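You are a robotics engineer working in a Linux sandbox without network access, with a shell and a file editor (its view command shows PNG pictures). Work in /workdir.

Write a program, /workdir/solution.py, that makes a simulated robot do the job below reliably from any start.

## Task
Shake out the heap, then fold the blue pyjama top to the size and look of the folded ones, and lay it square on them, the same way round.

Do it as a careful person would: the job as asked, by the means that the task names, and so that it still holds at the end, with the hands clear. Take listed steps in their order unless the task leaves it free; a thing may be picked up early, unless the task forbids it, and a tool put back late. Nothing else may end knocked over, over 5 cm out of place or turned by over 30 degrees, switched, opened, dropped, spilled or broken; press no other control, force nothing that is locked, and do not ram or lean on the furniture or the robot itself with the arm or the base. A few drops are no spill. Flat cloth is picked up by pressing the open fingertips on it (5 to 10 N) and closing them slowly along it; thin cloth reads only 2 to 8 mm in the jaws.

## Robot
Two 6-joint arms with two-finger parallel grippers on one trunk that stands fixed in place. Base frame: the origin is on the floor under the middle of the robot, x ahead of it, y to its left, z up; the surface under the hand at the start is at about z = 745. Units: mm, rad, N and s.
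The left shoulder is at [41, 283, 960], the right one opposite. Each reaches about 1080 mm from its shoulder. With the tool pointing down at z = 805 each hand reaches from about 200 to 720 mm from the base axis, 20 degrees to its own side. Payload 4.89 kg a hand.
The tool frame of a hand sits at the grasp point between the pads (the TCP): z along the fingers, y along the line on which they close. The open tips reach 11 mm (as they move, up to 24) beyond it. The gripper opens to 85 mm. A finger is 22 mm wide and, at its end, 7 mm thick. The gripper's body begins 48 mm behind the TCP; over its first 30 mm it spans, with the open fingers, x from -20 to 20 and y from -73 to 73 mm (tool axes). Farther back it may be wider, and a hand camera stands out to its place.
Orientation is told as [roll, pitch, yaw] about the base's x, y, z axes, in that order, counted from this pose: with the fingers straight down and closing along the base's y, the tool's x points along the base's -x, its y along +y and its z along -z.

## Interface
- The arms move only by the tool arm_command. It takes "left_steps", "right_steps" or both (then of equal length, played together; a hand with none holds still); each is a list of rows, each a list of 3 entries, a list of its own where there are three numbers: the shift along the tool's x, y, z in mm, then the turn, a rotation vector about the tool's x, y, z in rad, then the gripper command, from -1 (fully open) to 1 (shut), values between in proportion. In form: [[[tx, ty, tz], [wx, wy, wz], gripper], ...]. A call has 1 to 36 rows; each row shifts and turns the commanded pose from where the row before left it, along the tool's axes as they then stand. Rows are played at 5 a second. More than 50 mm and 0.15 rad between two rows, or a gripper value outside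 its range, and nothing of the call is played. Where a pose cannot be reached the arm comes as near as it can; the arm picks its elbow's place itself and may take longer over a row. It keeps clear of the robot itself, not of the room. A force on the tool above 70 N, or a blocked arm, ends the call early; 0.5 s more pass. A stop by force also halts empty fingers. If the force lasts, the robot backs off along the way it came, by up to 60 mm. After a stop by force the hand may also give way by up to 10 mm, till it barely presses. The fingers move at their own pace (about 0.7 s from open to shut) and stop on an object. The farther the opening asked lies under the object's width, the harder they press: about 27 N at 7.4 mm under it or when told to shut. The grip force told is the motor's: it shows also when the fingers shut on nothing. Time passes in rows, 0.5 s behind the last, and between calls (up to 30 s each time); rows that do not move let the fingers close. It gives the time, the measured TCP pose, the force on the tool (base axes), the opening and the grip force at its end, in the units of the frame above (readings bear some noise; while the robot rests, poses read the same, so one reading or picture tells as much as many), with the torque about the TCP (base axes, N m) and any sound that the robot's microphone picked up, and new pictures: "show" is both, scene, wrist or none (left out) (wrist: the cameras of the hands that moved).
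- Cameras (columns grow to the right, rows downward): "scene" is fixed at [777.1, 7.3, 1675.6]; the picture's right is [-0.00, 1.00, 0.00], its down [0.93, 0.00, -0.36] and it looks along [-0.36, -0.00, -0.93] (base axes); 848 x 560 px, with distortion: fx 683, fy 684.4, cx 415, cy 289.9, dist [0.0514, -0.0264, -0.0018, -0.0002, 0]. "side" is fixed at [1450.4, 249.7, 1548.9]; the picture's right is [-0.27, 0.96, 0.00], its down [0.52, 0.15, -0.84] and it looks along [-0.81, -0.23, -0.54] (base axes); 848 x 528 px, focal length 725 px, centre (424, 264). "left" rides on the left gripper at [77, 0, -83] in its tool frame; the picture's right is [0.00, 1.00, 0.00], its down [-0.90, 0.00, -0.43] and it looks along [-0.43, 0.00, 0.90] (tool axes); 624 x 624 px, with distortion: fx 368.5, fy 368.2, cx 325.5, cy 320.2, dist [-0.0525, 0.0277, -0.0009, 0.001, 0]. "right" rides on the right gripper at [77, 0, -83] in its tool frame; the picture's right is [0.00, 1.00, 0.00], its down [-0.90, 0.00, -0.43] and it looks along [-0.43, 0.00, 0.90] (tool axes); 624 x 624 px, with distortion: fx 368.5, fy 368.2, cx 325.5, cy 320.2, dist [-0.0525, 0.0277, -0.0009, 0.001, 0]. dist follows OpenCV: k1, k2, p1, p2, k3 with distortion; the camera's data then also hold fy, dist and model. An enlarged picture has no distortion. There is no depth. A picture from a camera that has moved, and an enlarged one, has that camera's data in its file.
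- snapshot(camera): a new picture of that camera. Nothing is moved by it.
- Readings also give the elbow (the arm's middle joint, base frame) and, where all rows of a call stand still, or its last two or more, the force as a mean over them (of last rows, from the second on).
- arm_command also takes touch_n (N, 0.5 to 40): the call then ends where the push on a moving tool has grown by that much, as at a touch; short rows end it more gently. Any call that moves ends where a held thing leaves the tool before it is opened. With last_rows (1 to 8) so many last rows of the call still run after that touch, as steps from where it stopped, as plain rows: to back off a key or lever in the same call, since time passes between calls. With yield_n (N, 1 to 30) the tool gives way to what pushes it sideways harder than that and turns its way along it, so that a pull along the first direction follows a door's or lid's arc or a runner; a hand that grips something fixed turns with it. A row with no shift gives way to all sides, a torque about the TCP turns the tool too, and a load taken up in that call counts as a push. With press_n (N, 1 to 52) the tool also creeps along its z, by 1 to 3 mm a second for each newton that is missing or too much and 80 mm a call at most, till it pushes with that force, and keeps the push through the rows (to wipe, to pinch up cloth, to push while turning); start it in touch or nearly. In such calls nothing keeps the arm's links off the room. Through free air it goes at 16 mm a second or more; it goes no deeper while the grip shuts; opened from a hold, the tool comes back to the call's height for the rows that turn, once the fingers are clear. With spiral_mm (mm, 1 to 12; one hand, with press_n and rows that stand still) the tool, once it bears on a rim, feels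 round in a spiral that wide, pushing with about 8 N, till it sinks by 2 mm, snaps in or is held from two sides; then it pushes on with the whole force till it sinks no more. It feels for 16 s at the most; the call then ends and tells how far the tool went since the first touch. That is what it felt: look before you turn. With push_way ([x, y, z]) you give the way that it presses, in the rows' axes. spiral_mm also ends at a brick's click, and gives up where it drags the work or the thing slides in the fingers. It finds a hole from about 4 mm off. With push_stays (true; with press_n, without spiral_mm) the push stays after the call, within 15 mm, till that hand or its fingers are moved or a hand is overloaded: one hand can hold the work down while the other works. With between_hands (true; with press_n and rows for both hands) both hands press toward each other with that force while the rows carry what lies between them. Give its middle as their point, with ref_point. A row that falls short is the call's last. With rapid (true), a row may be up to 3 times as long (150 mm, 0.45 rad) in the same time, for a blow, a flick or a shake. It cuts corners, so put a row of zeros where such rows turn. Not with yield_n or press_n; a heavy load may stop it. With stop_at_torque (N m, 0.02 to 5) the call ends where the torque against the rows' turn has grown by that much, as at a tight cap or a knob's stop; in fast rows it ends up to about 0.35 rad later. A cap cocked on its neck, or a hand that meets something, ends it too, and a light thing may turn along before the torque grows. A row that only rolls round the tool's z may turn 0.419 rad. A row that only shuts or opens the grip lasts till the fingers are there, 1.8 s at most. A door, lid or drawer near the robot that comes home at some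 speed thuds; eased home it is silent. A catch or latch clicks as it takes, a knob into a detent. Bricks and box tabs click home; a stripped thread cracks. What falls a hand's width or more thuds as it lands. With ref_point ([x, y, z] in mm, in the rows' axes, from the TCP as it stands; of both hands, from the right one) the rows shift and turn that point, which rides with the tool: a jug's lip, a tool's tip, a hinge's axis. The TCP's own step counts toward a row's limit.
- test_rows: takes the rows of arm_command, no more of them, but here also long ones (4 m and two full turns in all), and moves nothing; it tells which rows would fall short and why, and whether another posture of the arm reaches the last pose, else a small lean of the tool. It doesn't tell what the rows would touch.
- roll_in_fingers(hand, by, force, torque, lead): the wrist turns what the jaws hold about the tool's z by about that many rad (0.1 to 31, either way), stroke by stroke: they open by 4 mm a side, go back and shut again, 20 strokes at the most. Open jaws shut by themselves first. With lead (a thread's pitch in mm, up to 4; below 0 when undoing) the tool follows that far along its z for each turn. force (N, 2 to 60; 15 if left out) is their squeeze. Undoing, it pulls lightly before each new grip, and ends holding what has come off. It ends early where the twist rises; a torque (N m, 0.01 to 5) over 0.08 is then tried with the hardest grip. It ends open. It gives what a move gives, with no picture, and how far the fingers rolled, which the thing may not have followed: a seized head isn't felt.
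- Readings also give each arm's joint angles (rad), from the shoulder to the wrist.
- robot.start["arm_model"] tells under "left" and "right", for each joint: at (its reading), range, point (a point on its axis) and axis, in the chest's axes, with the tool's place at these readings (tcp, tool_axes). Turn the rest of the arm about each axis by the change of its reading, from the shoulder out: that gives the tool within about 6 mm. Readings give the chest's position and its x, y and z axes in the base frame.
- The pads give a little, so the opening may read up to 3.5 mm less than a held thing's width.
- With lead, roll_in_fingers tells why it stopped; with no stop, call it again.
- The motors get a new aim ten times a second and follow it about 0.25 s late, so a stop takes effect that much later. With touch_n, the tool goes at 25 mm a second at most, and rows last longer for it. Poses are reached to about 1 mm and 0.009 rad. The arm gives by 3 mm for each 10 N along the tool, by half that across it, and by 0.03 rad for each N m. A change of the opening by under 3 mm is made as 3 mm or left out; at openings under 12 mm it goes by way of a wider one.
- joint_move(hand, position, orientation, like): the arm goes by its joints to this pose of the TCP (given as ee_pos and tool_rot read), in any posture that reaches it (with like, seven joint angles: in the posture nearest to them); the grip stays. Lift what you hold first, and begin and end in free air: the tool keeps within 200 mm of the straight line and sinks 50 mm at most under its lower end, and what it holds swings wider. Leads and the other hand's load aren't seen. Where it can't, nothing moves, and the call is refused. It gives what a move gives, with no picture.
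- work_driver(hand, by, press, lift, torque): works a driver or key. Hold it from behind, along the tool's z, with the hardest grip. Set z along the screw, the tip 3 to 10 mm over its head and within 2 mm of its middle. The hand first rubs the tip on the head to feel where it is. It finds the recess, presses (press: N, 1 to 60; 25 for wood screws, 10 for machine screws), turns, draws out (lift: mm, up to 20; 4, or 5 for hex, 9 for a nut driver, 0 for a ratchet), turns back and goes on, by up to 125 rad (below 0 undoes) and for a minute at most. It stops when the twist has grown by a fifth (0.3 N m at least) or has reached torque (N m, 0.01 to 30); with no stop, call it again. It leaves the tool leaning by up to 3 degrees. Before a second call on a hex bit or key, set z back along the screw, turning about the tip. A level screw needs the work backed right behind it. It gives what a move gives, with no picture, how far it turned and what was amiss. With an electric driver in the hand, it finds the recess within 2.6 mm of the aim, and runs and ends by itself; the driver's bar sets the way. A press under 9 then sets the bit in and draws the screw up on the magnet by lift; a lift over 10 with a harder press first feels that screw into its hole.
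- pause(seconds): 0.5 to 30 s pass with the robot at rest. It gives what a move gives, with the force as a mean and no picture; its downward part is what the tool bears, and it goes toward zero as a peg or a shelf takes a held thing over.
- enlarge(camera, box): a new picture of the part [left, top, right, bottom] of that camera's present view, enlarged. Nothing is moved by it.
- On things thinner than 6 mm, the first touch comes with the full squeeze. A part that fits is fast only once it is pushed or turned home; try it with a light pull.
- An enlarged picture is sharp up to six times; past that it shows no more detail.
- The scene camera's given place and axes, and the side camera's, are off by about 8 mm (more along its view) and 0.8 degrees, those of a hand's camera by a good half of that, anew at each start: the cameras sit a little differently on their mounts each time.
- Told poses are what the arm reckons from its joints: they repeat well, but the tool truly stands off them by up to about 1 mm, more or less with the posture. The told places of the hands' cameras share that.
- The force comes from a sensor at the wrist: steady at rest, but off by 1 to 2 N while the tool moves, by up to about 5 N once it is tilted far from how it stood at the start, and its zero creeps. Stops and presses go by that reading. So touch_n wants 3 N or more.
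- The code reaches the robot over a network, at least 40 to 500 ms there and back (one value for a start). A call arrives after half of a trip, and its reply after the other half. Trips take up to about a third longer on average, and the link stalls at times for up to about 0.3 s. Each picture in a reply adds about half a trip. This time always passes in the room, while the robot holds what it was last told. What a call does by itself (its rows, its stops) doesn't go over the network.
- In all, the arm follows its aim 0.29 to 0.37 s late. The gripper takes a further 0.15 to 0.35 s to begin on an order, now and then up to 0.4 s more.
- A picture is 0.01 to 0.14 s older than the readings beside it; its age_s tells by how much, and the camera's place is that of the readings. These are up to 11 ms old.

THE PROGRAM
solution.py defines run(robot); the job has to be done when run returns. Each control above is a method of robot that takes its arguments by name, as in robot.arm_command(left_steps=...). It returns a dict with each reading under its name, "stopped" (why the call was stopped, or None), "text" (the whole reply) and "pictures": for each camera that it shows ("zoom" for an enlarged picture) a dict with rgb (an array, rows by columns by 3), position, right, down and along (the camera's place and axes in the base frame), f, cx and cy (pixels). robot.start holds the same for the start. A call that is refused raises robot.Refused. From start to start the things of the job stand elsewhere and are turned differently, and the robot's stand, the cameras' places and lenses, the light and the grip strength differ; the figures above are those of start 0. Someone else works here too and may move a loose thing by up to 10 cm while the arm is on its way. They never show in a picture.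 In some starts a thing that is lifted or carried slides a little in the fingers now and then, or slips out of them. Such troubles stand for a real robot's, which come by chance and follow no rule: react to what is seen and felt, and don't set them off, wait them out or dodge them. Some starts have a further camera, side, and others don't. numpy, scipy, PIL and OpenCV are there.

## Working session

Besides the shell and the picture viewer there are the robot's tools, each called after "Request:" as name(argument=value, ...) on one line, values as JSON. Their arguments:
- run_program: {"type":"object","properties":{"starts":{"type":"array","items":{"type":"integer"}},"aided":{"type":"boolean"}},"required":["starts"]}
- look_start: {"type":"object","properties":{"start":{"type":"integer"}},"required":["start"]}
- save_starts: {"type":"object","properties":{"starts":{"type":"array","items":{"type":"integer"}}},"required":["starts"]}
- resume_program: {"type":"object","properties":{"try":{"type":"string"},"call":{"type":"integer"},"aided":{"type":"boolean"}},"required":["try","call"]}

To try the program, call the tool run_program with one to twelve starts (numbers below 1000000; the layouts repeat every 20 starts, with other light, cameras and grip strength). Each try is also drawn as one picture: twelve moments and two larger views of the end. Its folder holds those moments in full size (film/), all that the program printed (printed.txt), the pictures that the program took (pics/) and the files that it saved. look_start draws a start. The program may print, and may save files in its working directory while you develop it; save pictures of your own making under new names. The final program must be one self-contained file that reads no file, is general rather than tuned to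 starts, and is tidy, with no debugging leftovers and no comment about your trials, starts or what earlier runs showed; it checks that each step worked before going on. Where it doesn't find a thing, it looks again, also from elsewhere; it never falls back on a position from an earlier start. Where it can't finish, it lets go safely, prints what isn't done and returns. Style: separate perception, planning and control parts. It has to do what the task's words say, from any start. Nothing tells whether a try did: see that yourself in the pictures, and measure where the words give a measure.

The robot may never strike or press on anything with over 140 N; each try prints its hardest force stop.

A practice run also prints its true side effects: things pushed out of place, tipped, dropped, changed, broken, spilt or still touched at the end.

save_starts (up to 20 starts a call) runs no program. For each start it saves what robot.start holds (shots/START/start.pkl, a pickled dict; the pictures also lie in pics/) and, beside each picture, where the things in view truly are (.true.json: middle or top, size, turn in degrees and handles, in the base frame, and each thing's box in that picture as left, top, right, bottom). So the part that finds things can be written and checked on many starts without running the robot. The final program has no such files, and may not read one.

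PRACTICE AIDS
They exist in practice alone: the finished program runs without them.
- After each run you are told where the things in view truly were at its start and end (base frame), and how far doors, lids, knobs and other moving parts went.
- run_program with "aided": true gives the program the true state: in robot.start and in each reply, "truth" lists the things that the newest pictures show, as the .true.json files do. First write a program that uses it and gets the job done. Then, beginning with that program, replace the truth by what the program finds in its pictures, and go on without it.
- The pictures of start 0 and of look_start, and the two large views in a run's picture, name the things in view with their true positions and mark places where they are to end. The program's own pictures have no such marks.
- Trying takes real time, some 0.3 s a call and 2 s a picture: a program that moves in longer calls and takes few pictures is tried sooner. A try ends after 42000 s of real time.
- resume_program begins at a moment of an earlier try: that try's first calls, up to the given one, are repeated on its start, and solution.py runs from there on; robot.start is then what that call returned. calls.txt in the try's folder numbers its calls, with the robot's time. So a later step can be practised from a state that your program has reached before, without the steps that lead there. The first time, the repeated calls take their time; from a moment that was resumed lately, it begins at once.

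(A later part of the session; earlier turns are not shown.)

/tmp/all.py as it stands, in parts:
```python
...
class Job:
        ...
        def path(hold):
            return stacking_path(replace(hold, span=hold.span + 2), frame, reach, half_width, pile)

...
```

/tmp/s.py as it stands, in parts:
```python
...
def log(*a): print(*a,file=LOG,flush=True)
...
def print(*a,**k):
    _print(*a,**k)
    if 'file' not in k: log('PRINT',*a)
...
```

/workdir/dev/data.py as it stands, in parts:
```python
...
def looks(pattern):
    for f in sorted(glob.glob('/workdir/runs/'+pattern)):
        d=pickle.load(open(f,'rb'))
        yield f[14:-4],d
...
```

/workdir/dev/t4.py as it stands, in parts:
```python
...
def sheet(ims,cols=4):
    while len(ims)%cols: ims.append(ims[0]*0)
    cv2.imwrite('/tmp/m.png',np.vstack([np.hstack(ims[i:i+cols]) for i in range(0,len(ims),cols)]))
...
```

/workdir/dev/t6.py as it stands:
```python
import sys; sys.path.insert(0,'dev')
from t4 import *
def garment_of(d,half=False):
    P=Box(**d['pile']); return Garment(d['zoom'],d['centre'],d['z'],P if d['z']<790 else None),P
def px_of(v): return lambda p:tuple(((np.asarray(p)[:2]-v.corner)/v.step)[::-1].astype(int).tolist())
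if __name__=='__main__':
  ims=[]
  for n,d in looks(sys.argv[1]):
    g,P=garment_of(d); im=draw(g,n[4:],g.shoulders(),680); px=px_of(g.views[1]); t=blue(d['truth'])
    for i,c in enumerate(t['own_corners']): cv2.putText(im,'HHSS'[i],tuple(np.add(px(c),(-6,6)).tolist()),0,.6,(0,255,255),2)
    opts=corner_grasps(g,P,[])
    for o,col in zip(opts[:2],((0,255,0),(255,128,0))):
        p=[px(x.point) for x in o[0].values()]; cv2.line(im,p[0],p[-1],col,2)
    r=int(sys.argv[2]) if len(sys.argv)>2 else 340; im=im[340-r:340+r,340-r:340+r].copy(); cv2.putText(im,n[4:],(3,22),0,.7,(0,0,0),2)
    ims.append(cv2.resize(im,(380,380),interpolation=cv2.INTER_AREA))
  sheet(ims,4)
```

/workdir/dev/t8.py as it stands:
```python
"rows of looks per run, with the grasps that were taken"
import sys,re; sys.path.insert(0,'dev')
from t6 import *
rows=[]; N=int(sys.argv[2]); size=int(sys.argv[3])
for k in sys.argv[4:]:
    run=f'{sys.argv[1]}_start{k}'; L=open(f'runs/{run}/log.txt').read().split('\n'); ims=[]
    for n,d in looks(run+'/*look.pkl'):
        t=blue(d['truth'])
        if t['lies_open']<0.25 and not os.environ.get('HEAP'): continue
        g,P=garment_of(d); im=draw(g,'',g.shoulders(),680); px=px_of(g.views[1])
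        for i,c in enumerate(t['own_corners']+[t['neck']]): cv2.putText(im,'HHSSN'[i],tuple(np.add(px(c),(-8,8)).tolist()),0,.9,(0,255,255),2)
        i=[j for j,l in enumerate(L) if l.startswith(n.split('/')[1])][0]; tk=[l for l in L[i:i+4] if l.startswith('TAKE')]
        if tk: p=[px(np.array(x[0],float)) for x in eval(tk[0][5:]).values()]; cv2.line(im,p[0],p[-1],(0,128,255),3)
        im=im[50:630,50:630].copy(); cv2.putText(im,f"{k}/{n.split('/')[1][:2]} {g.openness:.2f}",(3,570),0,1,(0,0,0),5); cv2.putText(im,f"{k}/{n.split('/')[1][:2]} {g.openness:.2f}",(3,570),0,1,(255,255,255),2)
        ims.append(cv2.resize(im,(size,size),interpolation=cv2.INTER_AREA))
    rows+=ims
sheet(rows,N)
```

View /tmp/m.png

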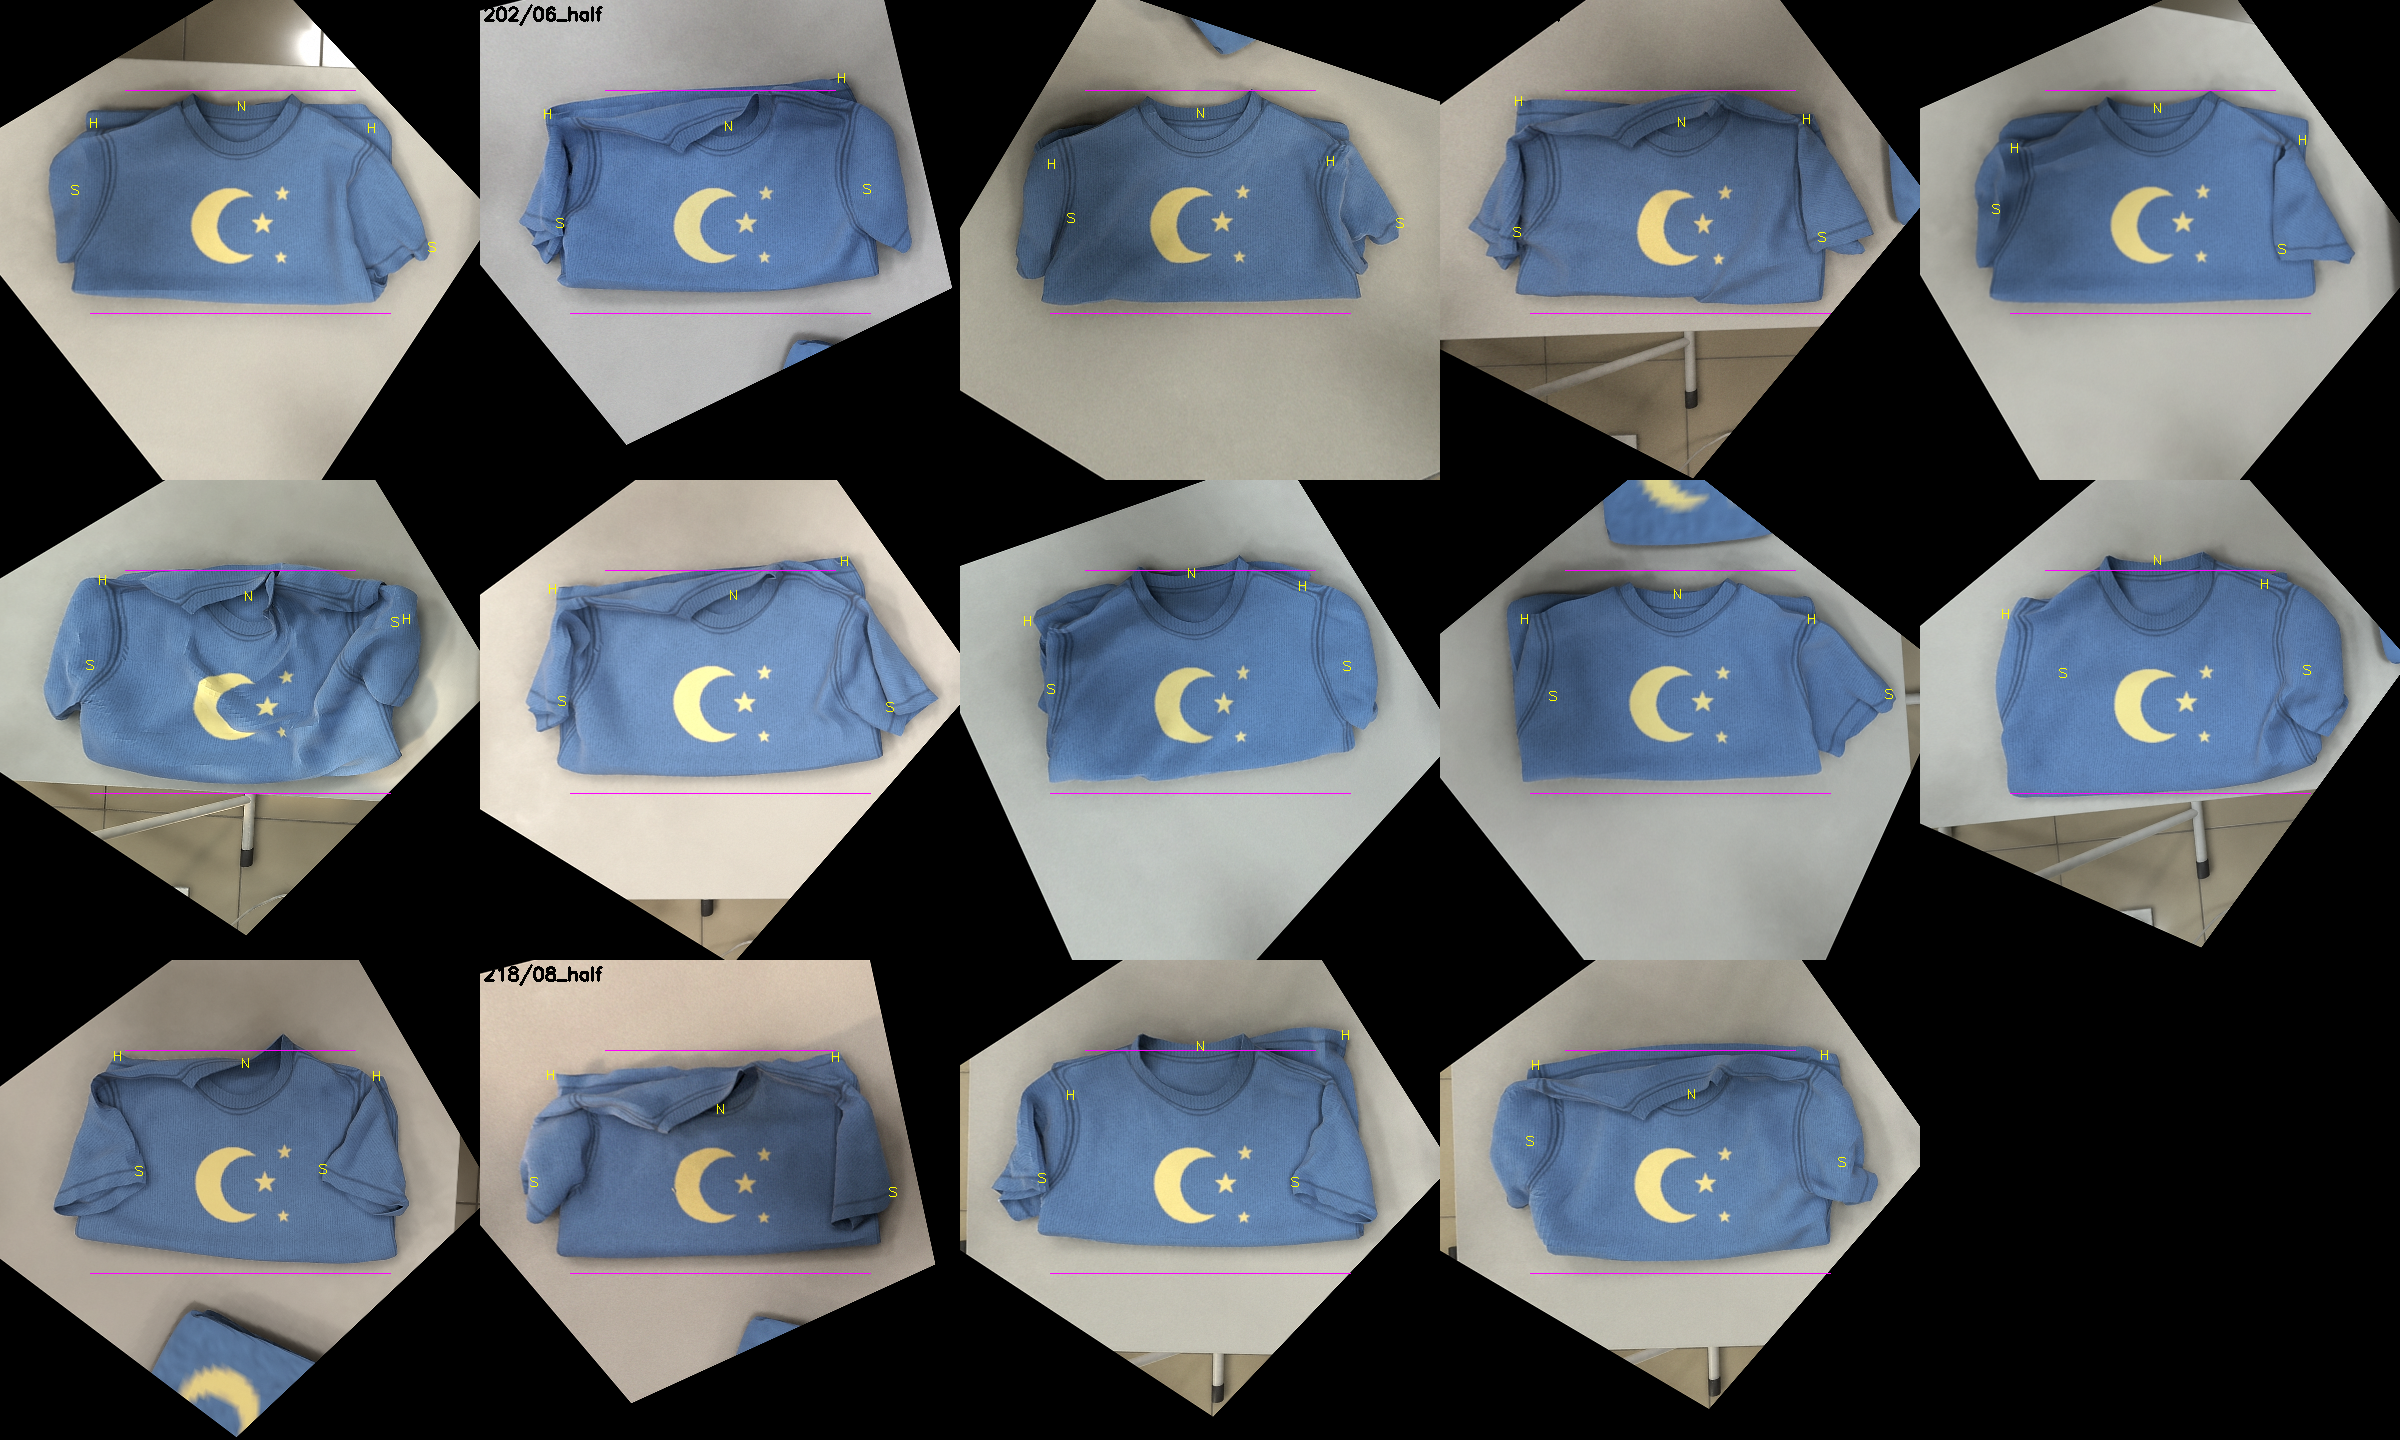

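```bash
cd /workdir; python3 dev/t8.py 015 6 330 203 209 && cp /tmp/m.png /tmp/c1.png && python3 dev/t8.py 015 6 330 219 211 215 205 218 && cp /tmp/m.png /tmp/c2.png; for s in 203 209 219 211 215; do echo == $s; grep "^STEP\|^PRINT\|_look\|_half" runs/015_start$s/log.txt | cut -c1-130 | sed 's/np.float64//g'; done
```

```text
== 203
03_look open 0.18 shoulders None print None neck None
STEP spread [None, 278.0, 460.0]
04_look open 0.46 shoulders None print None neck None
STEP spread [None, 278.0, 460.0]
05_look open 0.44 shoulders None print ([748, 248], -17) neck 0.38
STEP spread [None, 278.0, 460.0]
06_look open 0.28 shoulders None print None neck None
STEP spread [None, 278.0, 460.0]
07_look open 0.77 shoulders ([966, 342], -121, np.True_, (8.5)) print ([984, 366], -121) neck 0.79
STEP fold_bottom []
STEP spread [None, 278.0, 460.0]
08_look open 0.79 shoulders ([923, 336], -118, np.False_, (3.0)) print None neck None
STEP fold_bottom []
STEP spread [385.0, 230.0, 320.0]
09_look open 0.69 shoulders None print ([697, 308], -38) neck 0.52
STEP spread [None, 278.0, 460.0]
10_look open 0.68 shoulders None print None neck None
STEP spread [385.0, 230.0, 320.0]
11_look open 0.80 shoulders ([746, 340], -36, np.True_, (2.8)) print ([716, 356], -38) neck 0.98
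STEP fold_bottom []
12_half open 0.42 shoulders ([788, 38], 22, np.True_, (7.7)) print ([757, 25], 20) neck 0.8
STEP stack []
PRINT The top lies folded on the pile.
== 209
03_look open 0.18 shoulders None print None neck None
STEP spread [None, 278.0, 460.0]
04_look open 0.51 shoulders ([950, 244], -100, np.False_, (9.5)) print None neck None
STEP spread [384.0, 278.0, None]
05_look open 0.52 shoulders ([700, 158], 16, np.False_, (9.5)) print None neck None
PRINT Looking again, as a pinch came up empty
STEP set_down []
06_look open 0.52 shoulders None print None neck None
STEP spread [385.0, 230.0, 320.0]
07_look open 0.66 shoulders None print None neck None
STEP spread [None, 278.0, 460.0]
08_look open 0.44 shoulders None print None neck None
STEP spread [None, 278.0, 460.0]
09_look open 0.35 shoulders None print None neck None
STEP spread [None, 278.0, 460.0]
10_look open 0.47 shoulders None print ([988, 326], -84) neck 0.44
STEP spread [385.0, 230.0, 320.0]
11_look open 0.53 shoulders None print None neck None
STEP spread [None, 278.0, 460.0]
12_look open 0.44 shoulders None print None neck None
STEP spread [None, 278.0, 460.0]
13_look open 0.66 shoulders None print None neck None
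STEP spread [385.0, 230.0, 320.0]
14_look open 0.79 shoulders ([751, -213], 20, np.False_, (6.1)) print None neck None
STEP fold_bottom []
15_half open 0.43 shoulders None print ([824, 207], 138) neck 0.85
STEP stack []
PRINT The top lies folded on the pile.
== 219
03_look open 0.18 shoulders None print None neck None
STEP spread [None, 278.0, 460.0]
04_look open 0.39 shoulders None print None neck None
STEP spread [None, 278.0, 460.0]
05_look open 0.38 shoulders None print None neck None
STEP spread [None, 278.0, 460.0]
06_look open 0.62 shoulders None print ([782, -137], 56) neck 0.63
STEP spread [None, 278.0, 460.0]
07_look open 0.90 shoulders ([619, 105], 25, np.False_, (3.9)) print None neck None
STEP fold_bottom []
08_half open 0.45 shoulders None print ([846, 110], 136) neck 1.0
PRINT Looking again, as cloth sticks out above the collar
STEP set_down []
09_look open 0.46 shoulders None print ([848, 111], 136) neck 1.0
STEP spread [385.0, 230.0, 320.0]
10_look open 0.34 shoulders None print ([999, 33], 124) neck 0.2
STEP spread [None, 278.0, 460.0]
11_look open 0.56 shoulders None print None neck None
STEP spread [385.0, 230.0, 320.0]
12_look open 0.78 shoulders ([712, 258], -35, np.False_, (4.0)) print None neck None
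STEP fold_bottom []
13_half open 0.45 shoulders None print ([842, 115], 133) neck 0.78
STEP stack []
PRINT The top lies folded on the pile.
== 211
03_look open 0.17 shoulders None print None neck None
STEP spread [None, 278.0, 460.0]
04_look open 0.49 shoulders None print None neck None
STEP spread [None, 278.0, 460.0]
05_look open 0.72 shoulders ([955, -356], 90, np.False_, (3.1)) print None neck None
STEP spread [None, 278.0, 460.0]
06_look open 0.64 shoulders None print None neck None
STEP spread [None, 278.0, 460.0]
07_look open 0.72 shoulders ([940, -410], 93, np.False_, (8.2)) print None neck None
STEP spread [None, 278.0, 460.0]
08_look open 0.61 shoulders None print None neck None
STEP spread [385.0, 230.0, 320.0]
09_look open 0.54 shoulders None print None neck None
STEP spread [None, 278.0, 460.0]
10_look open 0.66 shoulders ([761, -108], -32, np.True_, (5.5)) print ([745, -111], -30) neck 0.64
STEP fold_bottom []
11_half open 0.40 shoulders None print ([817, -229], 59) neck 0.91
STEP stack []
PRINT The top lies folded on the pile.
== 215
03_look open 0.18 shoulders None print None neck None
STEP spread [None, 278.0, 460.0]
04_look open 0.58 shoulders None print None neck None
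STEP spread [385.0, 230.0, 320.0]
05_look open 0.81 shoulders ([759, 357], -51, np.True_, (4.6)) print ([738, 385], -51) neck 0.99
STEP fold_bottom []
06_half open 0.39 shoulders None print ([681, 71], 41) neck 0.96
PRINT Looking again, as the folded length is off by -19 mm
STEP set_down []
07_look open 0.41 shoulders None print ([683, 73], 41) neck 1.0
STEP spread [None, 278.0, 460.0]
08_look open 0.42 shoulders None print None neck None
STEP spread [None, 278.0, 460.0]
09_look open 0.67 shoulders None print ([1035, 369], -126) neck 0.0
STEP spread [385.0, 230.0, 320.0]
10_look open 0.74 shoulders ([755, 315], -35, np.False_, (3.2)) print None neck None
STEP fold_bottom []
11_half open 0.44 shoulders ([811, 206], 135, np.True_, (6.5)) print ([822, 189], 129) neck 0.99
STEP stack []
PRINT The top lies folded on the pile.
```

View /tmp/c1.png

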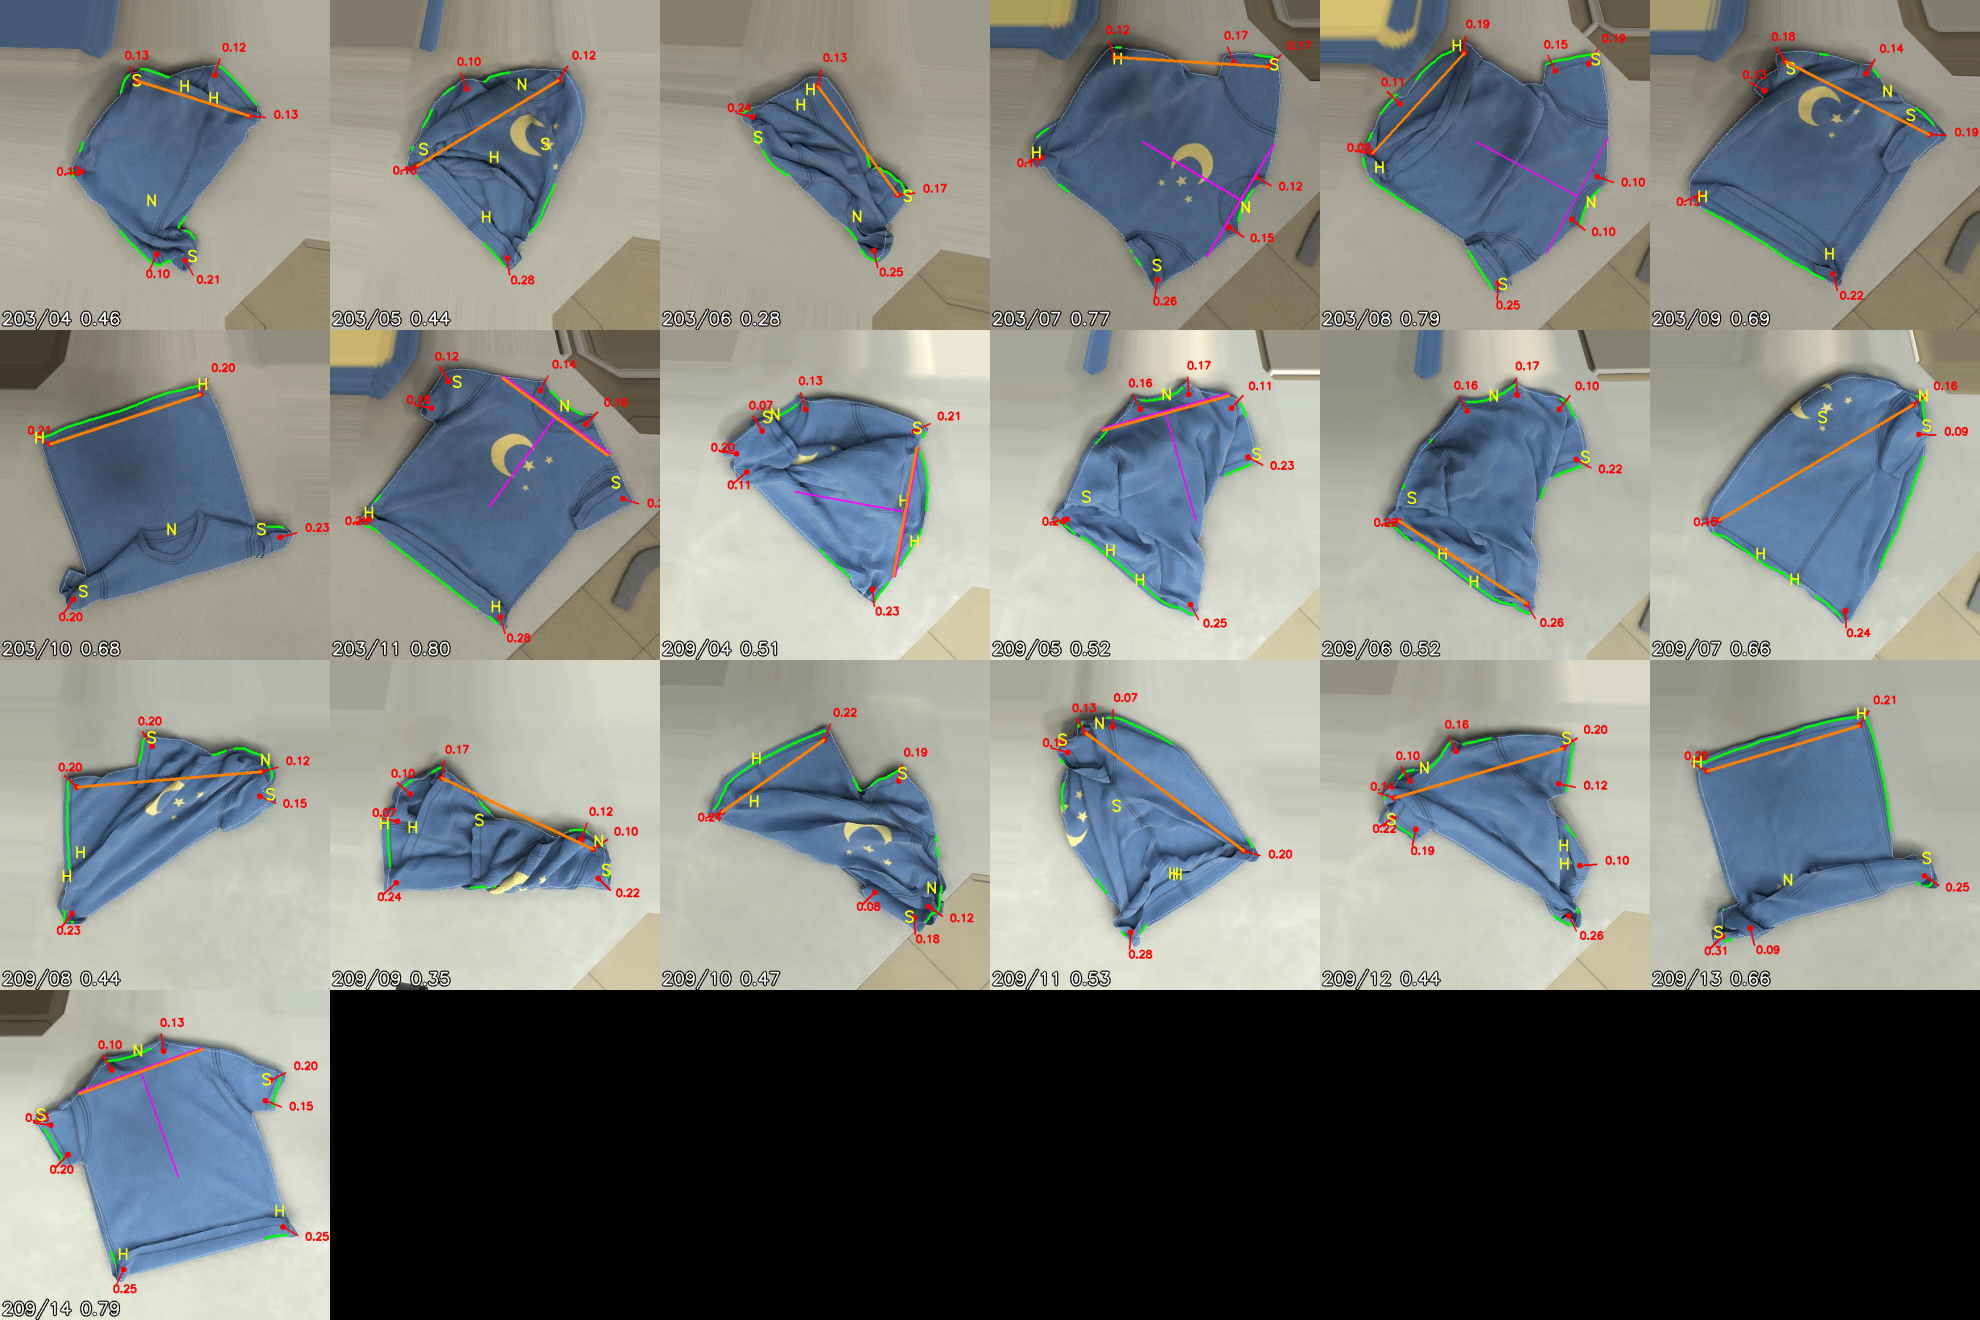

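View /tmp/c2.png

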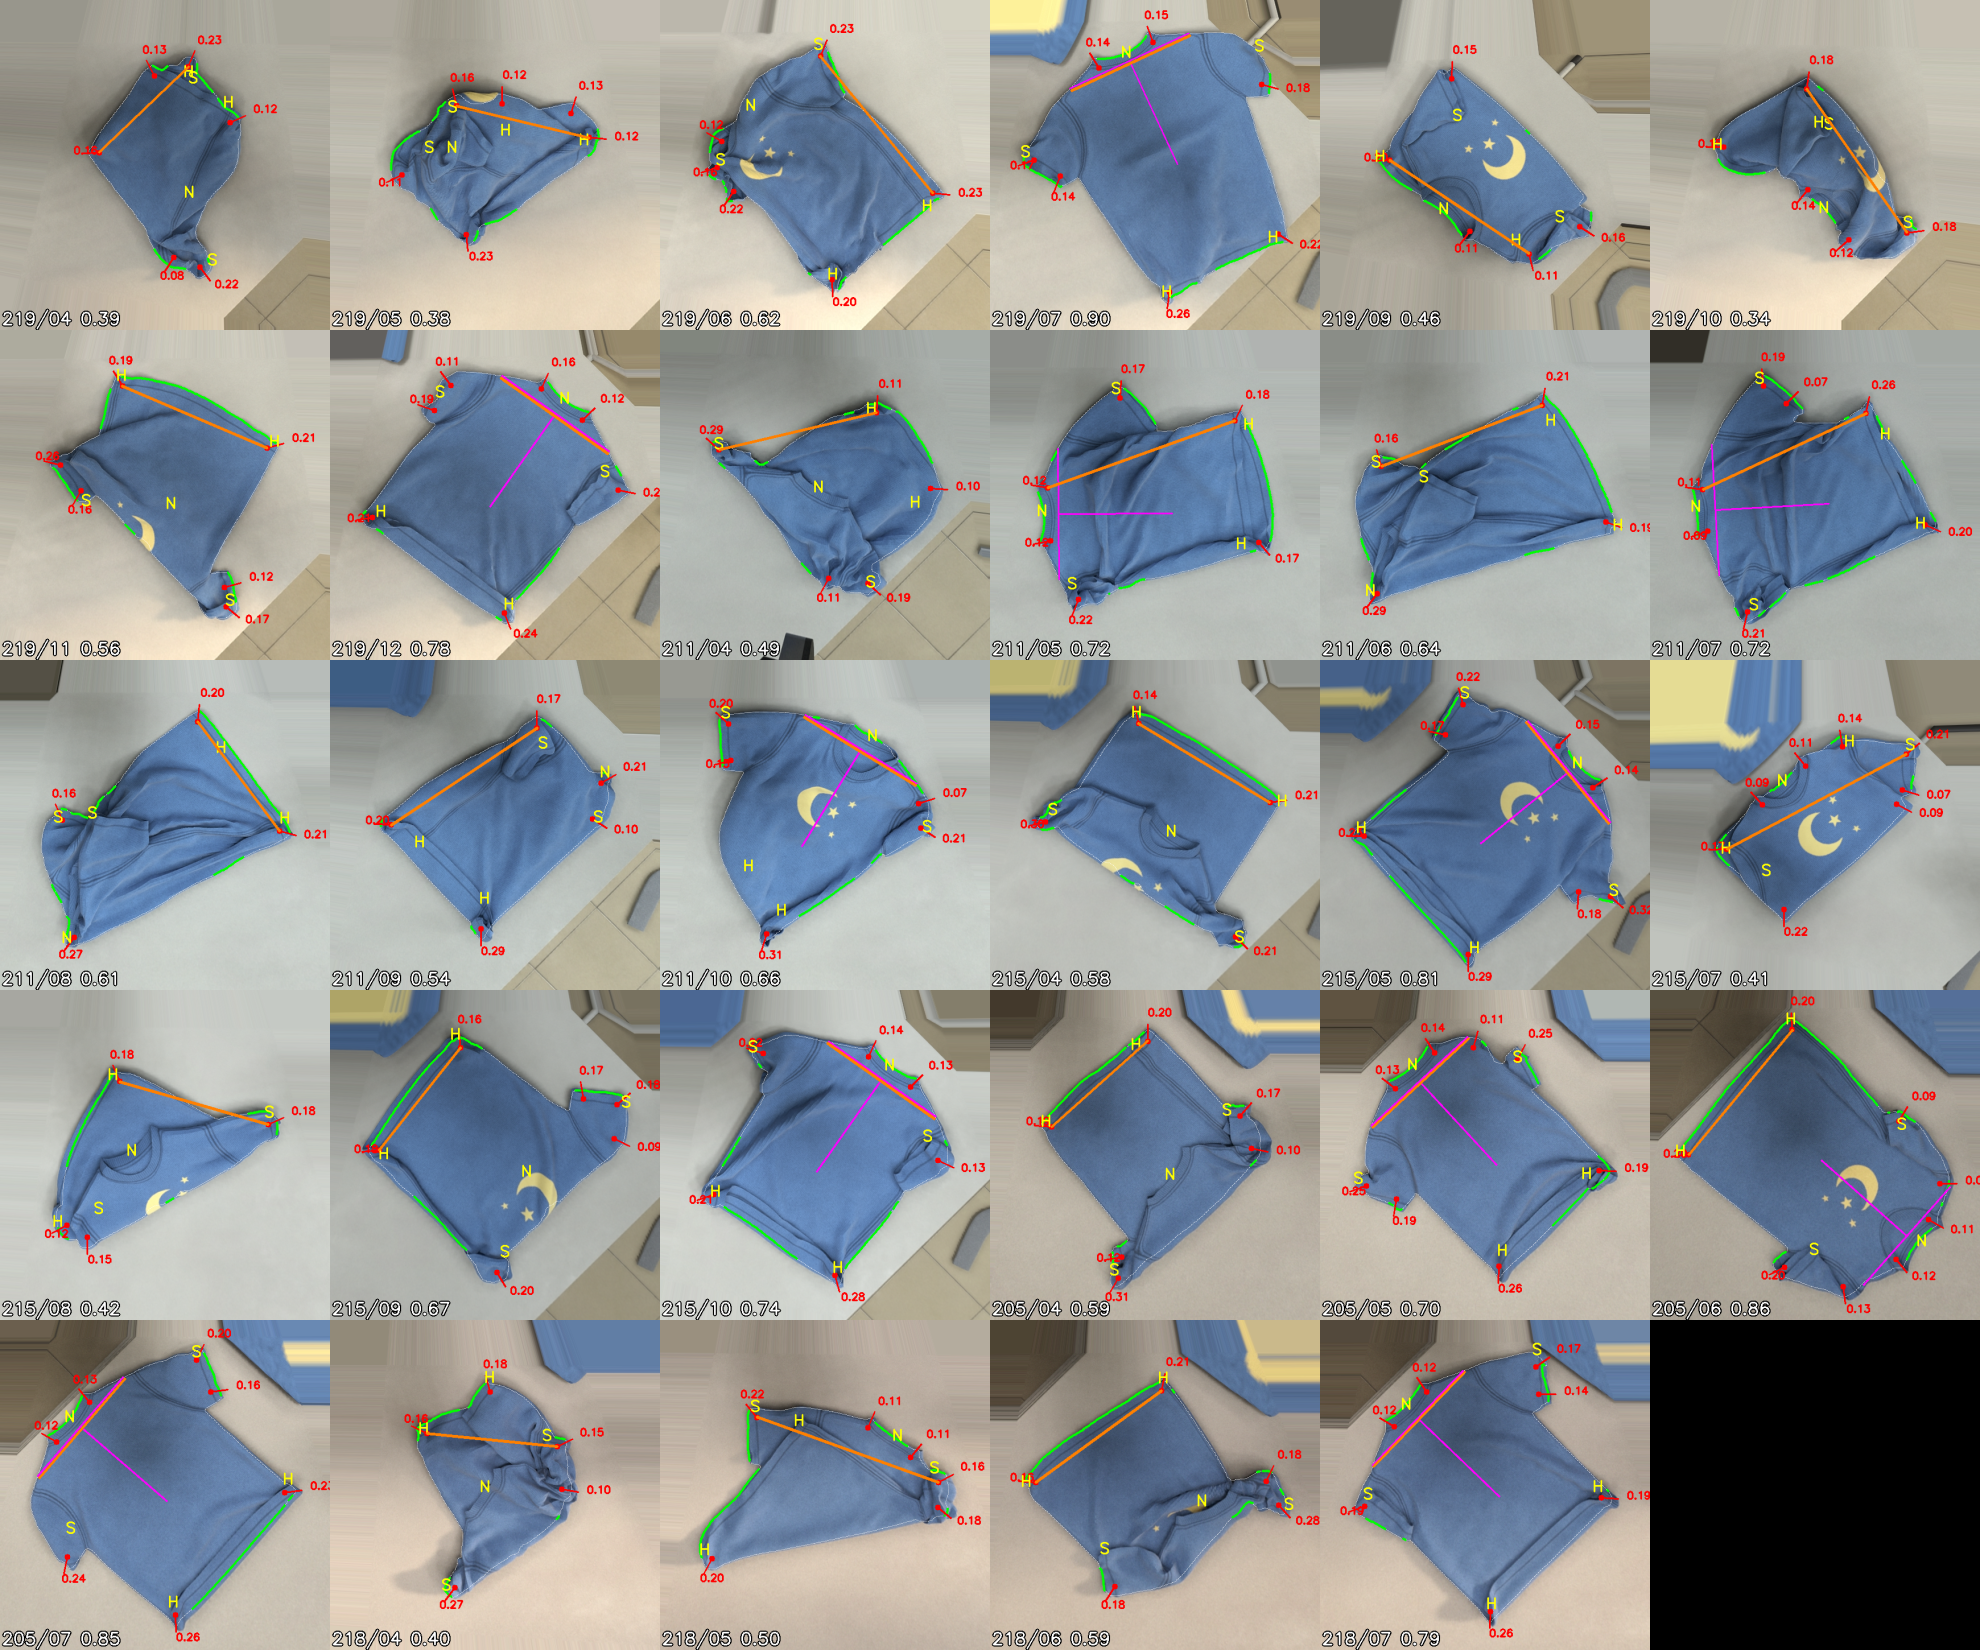

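```bash
cd /workdir; python3 - <<'EOF'
import glob,re,numpy as np
for f in sorted(glob.glob('runs/01[35]_*/log.txt')):
    L=open(f).read().split('\n')
    for i,l in enumerate(L):
        if '_half open' in l:
            r=[x for x in L[:i] if x.startswith('   route')][-1]; R=eval(r[9:]); tk=[x for x in L[:i] if x.startswith('TAKE')][-1]; T=eval(tk[5:])
            w=[x for x in L[:i] if ' 7 press_n' in x or ' 2 press_n' in x][-1]
            up='True_' in [x for x in L[:i] if '_look open' in x][-1]
            way=np.array(R[-6]['l'][0][:2])+R[-6]['r'][0][:2]-np.array(R[-1]['l'][0][:2])-R[-1]['r'][0][:2]; a=np.degrees(np.arctan2(way[1],way[0])); way=way/np.linalg.norm(way)
            print(f[5:17],'up  ' if up else 'down','way %.0f'%a,*[f"{h}: {R[-1][h][0]} lean to hem {np.dot(R[-1][h][2],way):.0f} closing off {(R[-1][h][1]+90-a+90)%180-90:.0f}" for h in 'lr'],re.findall(r' w([\d.]+)',w),'pick lean',[v[3] for v in T.values()])
EOF
```

```text
013_start168 up   way 30 l: [730, 107, 765] lean to hem 0 closing off -15 r: [830, -67, 765] lean to hem 0 closing off 15 ['3.6', '2.8'] pick lean [[0, 0], [0, 0]]
013_start173 down way 135 l: [892, 212, 765] lean to hem 0 closing off -15 r: [748, 68, 765] lean to hem 0 closing off 15 ['2.9', '3.2'] pick lean [[0, 0], [0, 0]]
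013_start176 down way 135 l: [911, 251, 766] lean to hem 0 closing off -15 r: [769, 109, 766] lean to hem 0 closing off 15 ['2.3', '2.3'] pick lean [[0, 0], [0, 0]]
013_start181 down way 125 l: [975, 186, 765] lean to hem -7 closing off -15 r: [785, 54, 765] lean to hem 0 closing off 15 ['2.8', '2.8'] pick lean [[0, 0], [0, 0]]
013_start187 up   way 55 l: [685, -173, 765] lean to hem 0 closing off -15 r: [875, -307, 765] lean to hem 0 closing off 15 ['2.4', '2.4'] pick lean [[0, 0], [0, 0]]
013_start193 down way 135 l: [882, 222, 765] lean to hem 0 closing off -15 r: [718, 58, 765] lean to hem 0 closing off 15 ['3.2', '2.4'] pick lean [[0, 0], [0, 0]]
015_start200 up   way 45 l: [618, -198, 764] lean to hem 0 closing off -26 r: [782, -362, 764] lean to hem 0 closing off 7 ['3.5', '2.9'] pick lean [[0, 0], [0, 0]]
015_start202 down way 160 l: [940, 149, 765] lean to hem -6 closing off -15 r: [860, -69, 765] lean to hem 0 closing off 15 ['3.0', '3.3'] pick lean [[0, 0], [0, 0]]
015_start203 up   way 20 l: [760, 149, 765] lean to hem 0 closing off -15 r: [840, -69, 765] lean to hem 0 closing off 15 ['3.2', '2.9'] pick lean [[0, 0], [0, 0]]
015_start205 down way 135 l: [921, 261, 765] lean to hem 0 closing off -15 r: [759, 99, 765] lean to hem 0 closing off 15 ['2.8', '4.0'] pick lean [[9, -13], [0, 0]]
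015_start207 up   way 55 l: [665, -193, 764] lean to hem 0 closing off -15 r: [855, -327, 764] lean to hem 0 closing off 15 ['3.6', '2.9'] pick lean [[0, 0], [0, 0]]
015_start209 down way 135 l: [882, 302, 765] lean to hem 0 closing off -12 r: [718, 138, 765] lean to hem 0 closing off 18 ['2.0', '4.0'] pick lean [[0, 0], [0, 0]]
015_start210 down way 135 l: [882, 162, 765] lean to hem 0 closing off -15 r: [718, -2, 765] lean to hem 0 closing off 15 ['2.4', '3.1'] pick lean [[0, 0], [0, 0]]
015_start211 up   way 65 l: [735, -151, 764] lean to hem 0 closing off -14 r: [945, -249, 764] lean to hem 0 closing off 15 ['2.3', '2.7'] pick lean [[0, 0], [0, 0]]
015_start215 up   way 45 l: [638, 182, 764] lean to hem 0 closing off -15 r: [802, 18, 764] lean to hem 0 closing off 15 ['2.8', '2.8'] pick lean [[0, 0], [5, 6]]
015_start215 down way 135 l: [882, 302, 766] lean to hem 0 closing off -15 r: [718, 138, 766] lean to hem 0 closing off 15 ['2.8', '2.4'] pick lean [[0, 0], [0, 0]]
015_start217 down way 135 l: [902, -98, 765] lean to hem -17 closing off -15 r: [738, -262, 765] lean to hem 0 closing off 15 ['3.0', '2.7'] pick lean [[0, 0], [0, 0]]
015_start218 down way 160 l: [980, 69, 764] lean to hem -19 closing off -15 r: [900, -149, 764] lean to hem 0 closing off 15 ['2.9', '2.3'] pick lean [[2, -3], [0, 0]]
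015_start219 down way 135 l: [903, 223, 764] lean to hem 0 closing off 0 r: [737, 57, 764] lean to hem 0 closing off 15 ['3.2', '2.4'] pick lean [[0, 0], [0, 0]]
015_start219 down way 135 l: [902, 222, 765] lean to hem 0 closing off -15 r: [738, 58, 765] lean to hem 0 closing off 15 ['2.8', '2.0'] pick lean [[0, 0], [0, 0]]
```

```bash
cd /workdir; python3 - <<'EOF'
import sys; sys.path.insert(0,'dev')
from t7 import *
ims=[]
for pat in ('015_start209/15_half.pkl','015_start209/16_stack.pkl','015_start203/12_half.pkl','015_start203/13_stack.pkl'):
    for n,d in looks(pat):
        ims+= [np.ascontiguousarray(np.asarray(p['rgb'])[:,:,::-1]) for p in d['zoom'][:1]]
ims=[cv2.resize(i,(800,800)) for i in ims]
sheet(ims,2)
EOF
```

```text
(no output)
```

```bash
cd /workdir; ls; wc -l src/*; ls runs | tail -30
```

```text
dev
old
pics
runs
shots
solution.py
src
start0
   78 src/10_base.py
  112 src/20_see.py
  164 src/22_find.py
  231 src/24_garment.py
  196 src/30_motion.py
  298 src/40_plan.py
  164 src/50_control.py
   94 src/60_eyes.py
  211 src/70_job.py
 1548 total
013_start181
013_start186
013_start187
013_start193
013_start196
013_start198
014_start162
014_start163
014_start168
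014_start170
014_start173
014_start176
014_start181
014_start186
014_start187
014_start193
014_start196
014_start198
015_start200
015_start202
015_start203
015_start205
015_start207
015_start209
015_start210
015_start211
015_start215
015_start217
015_start218
015_start219
```

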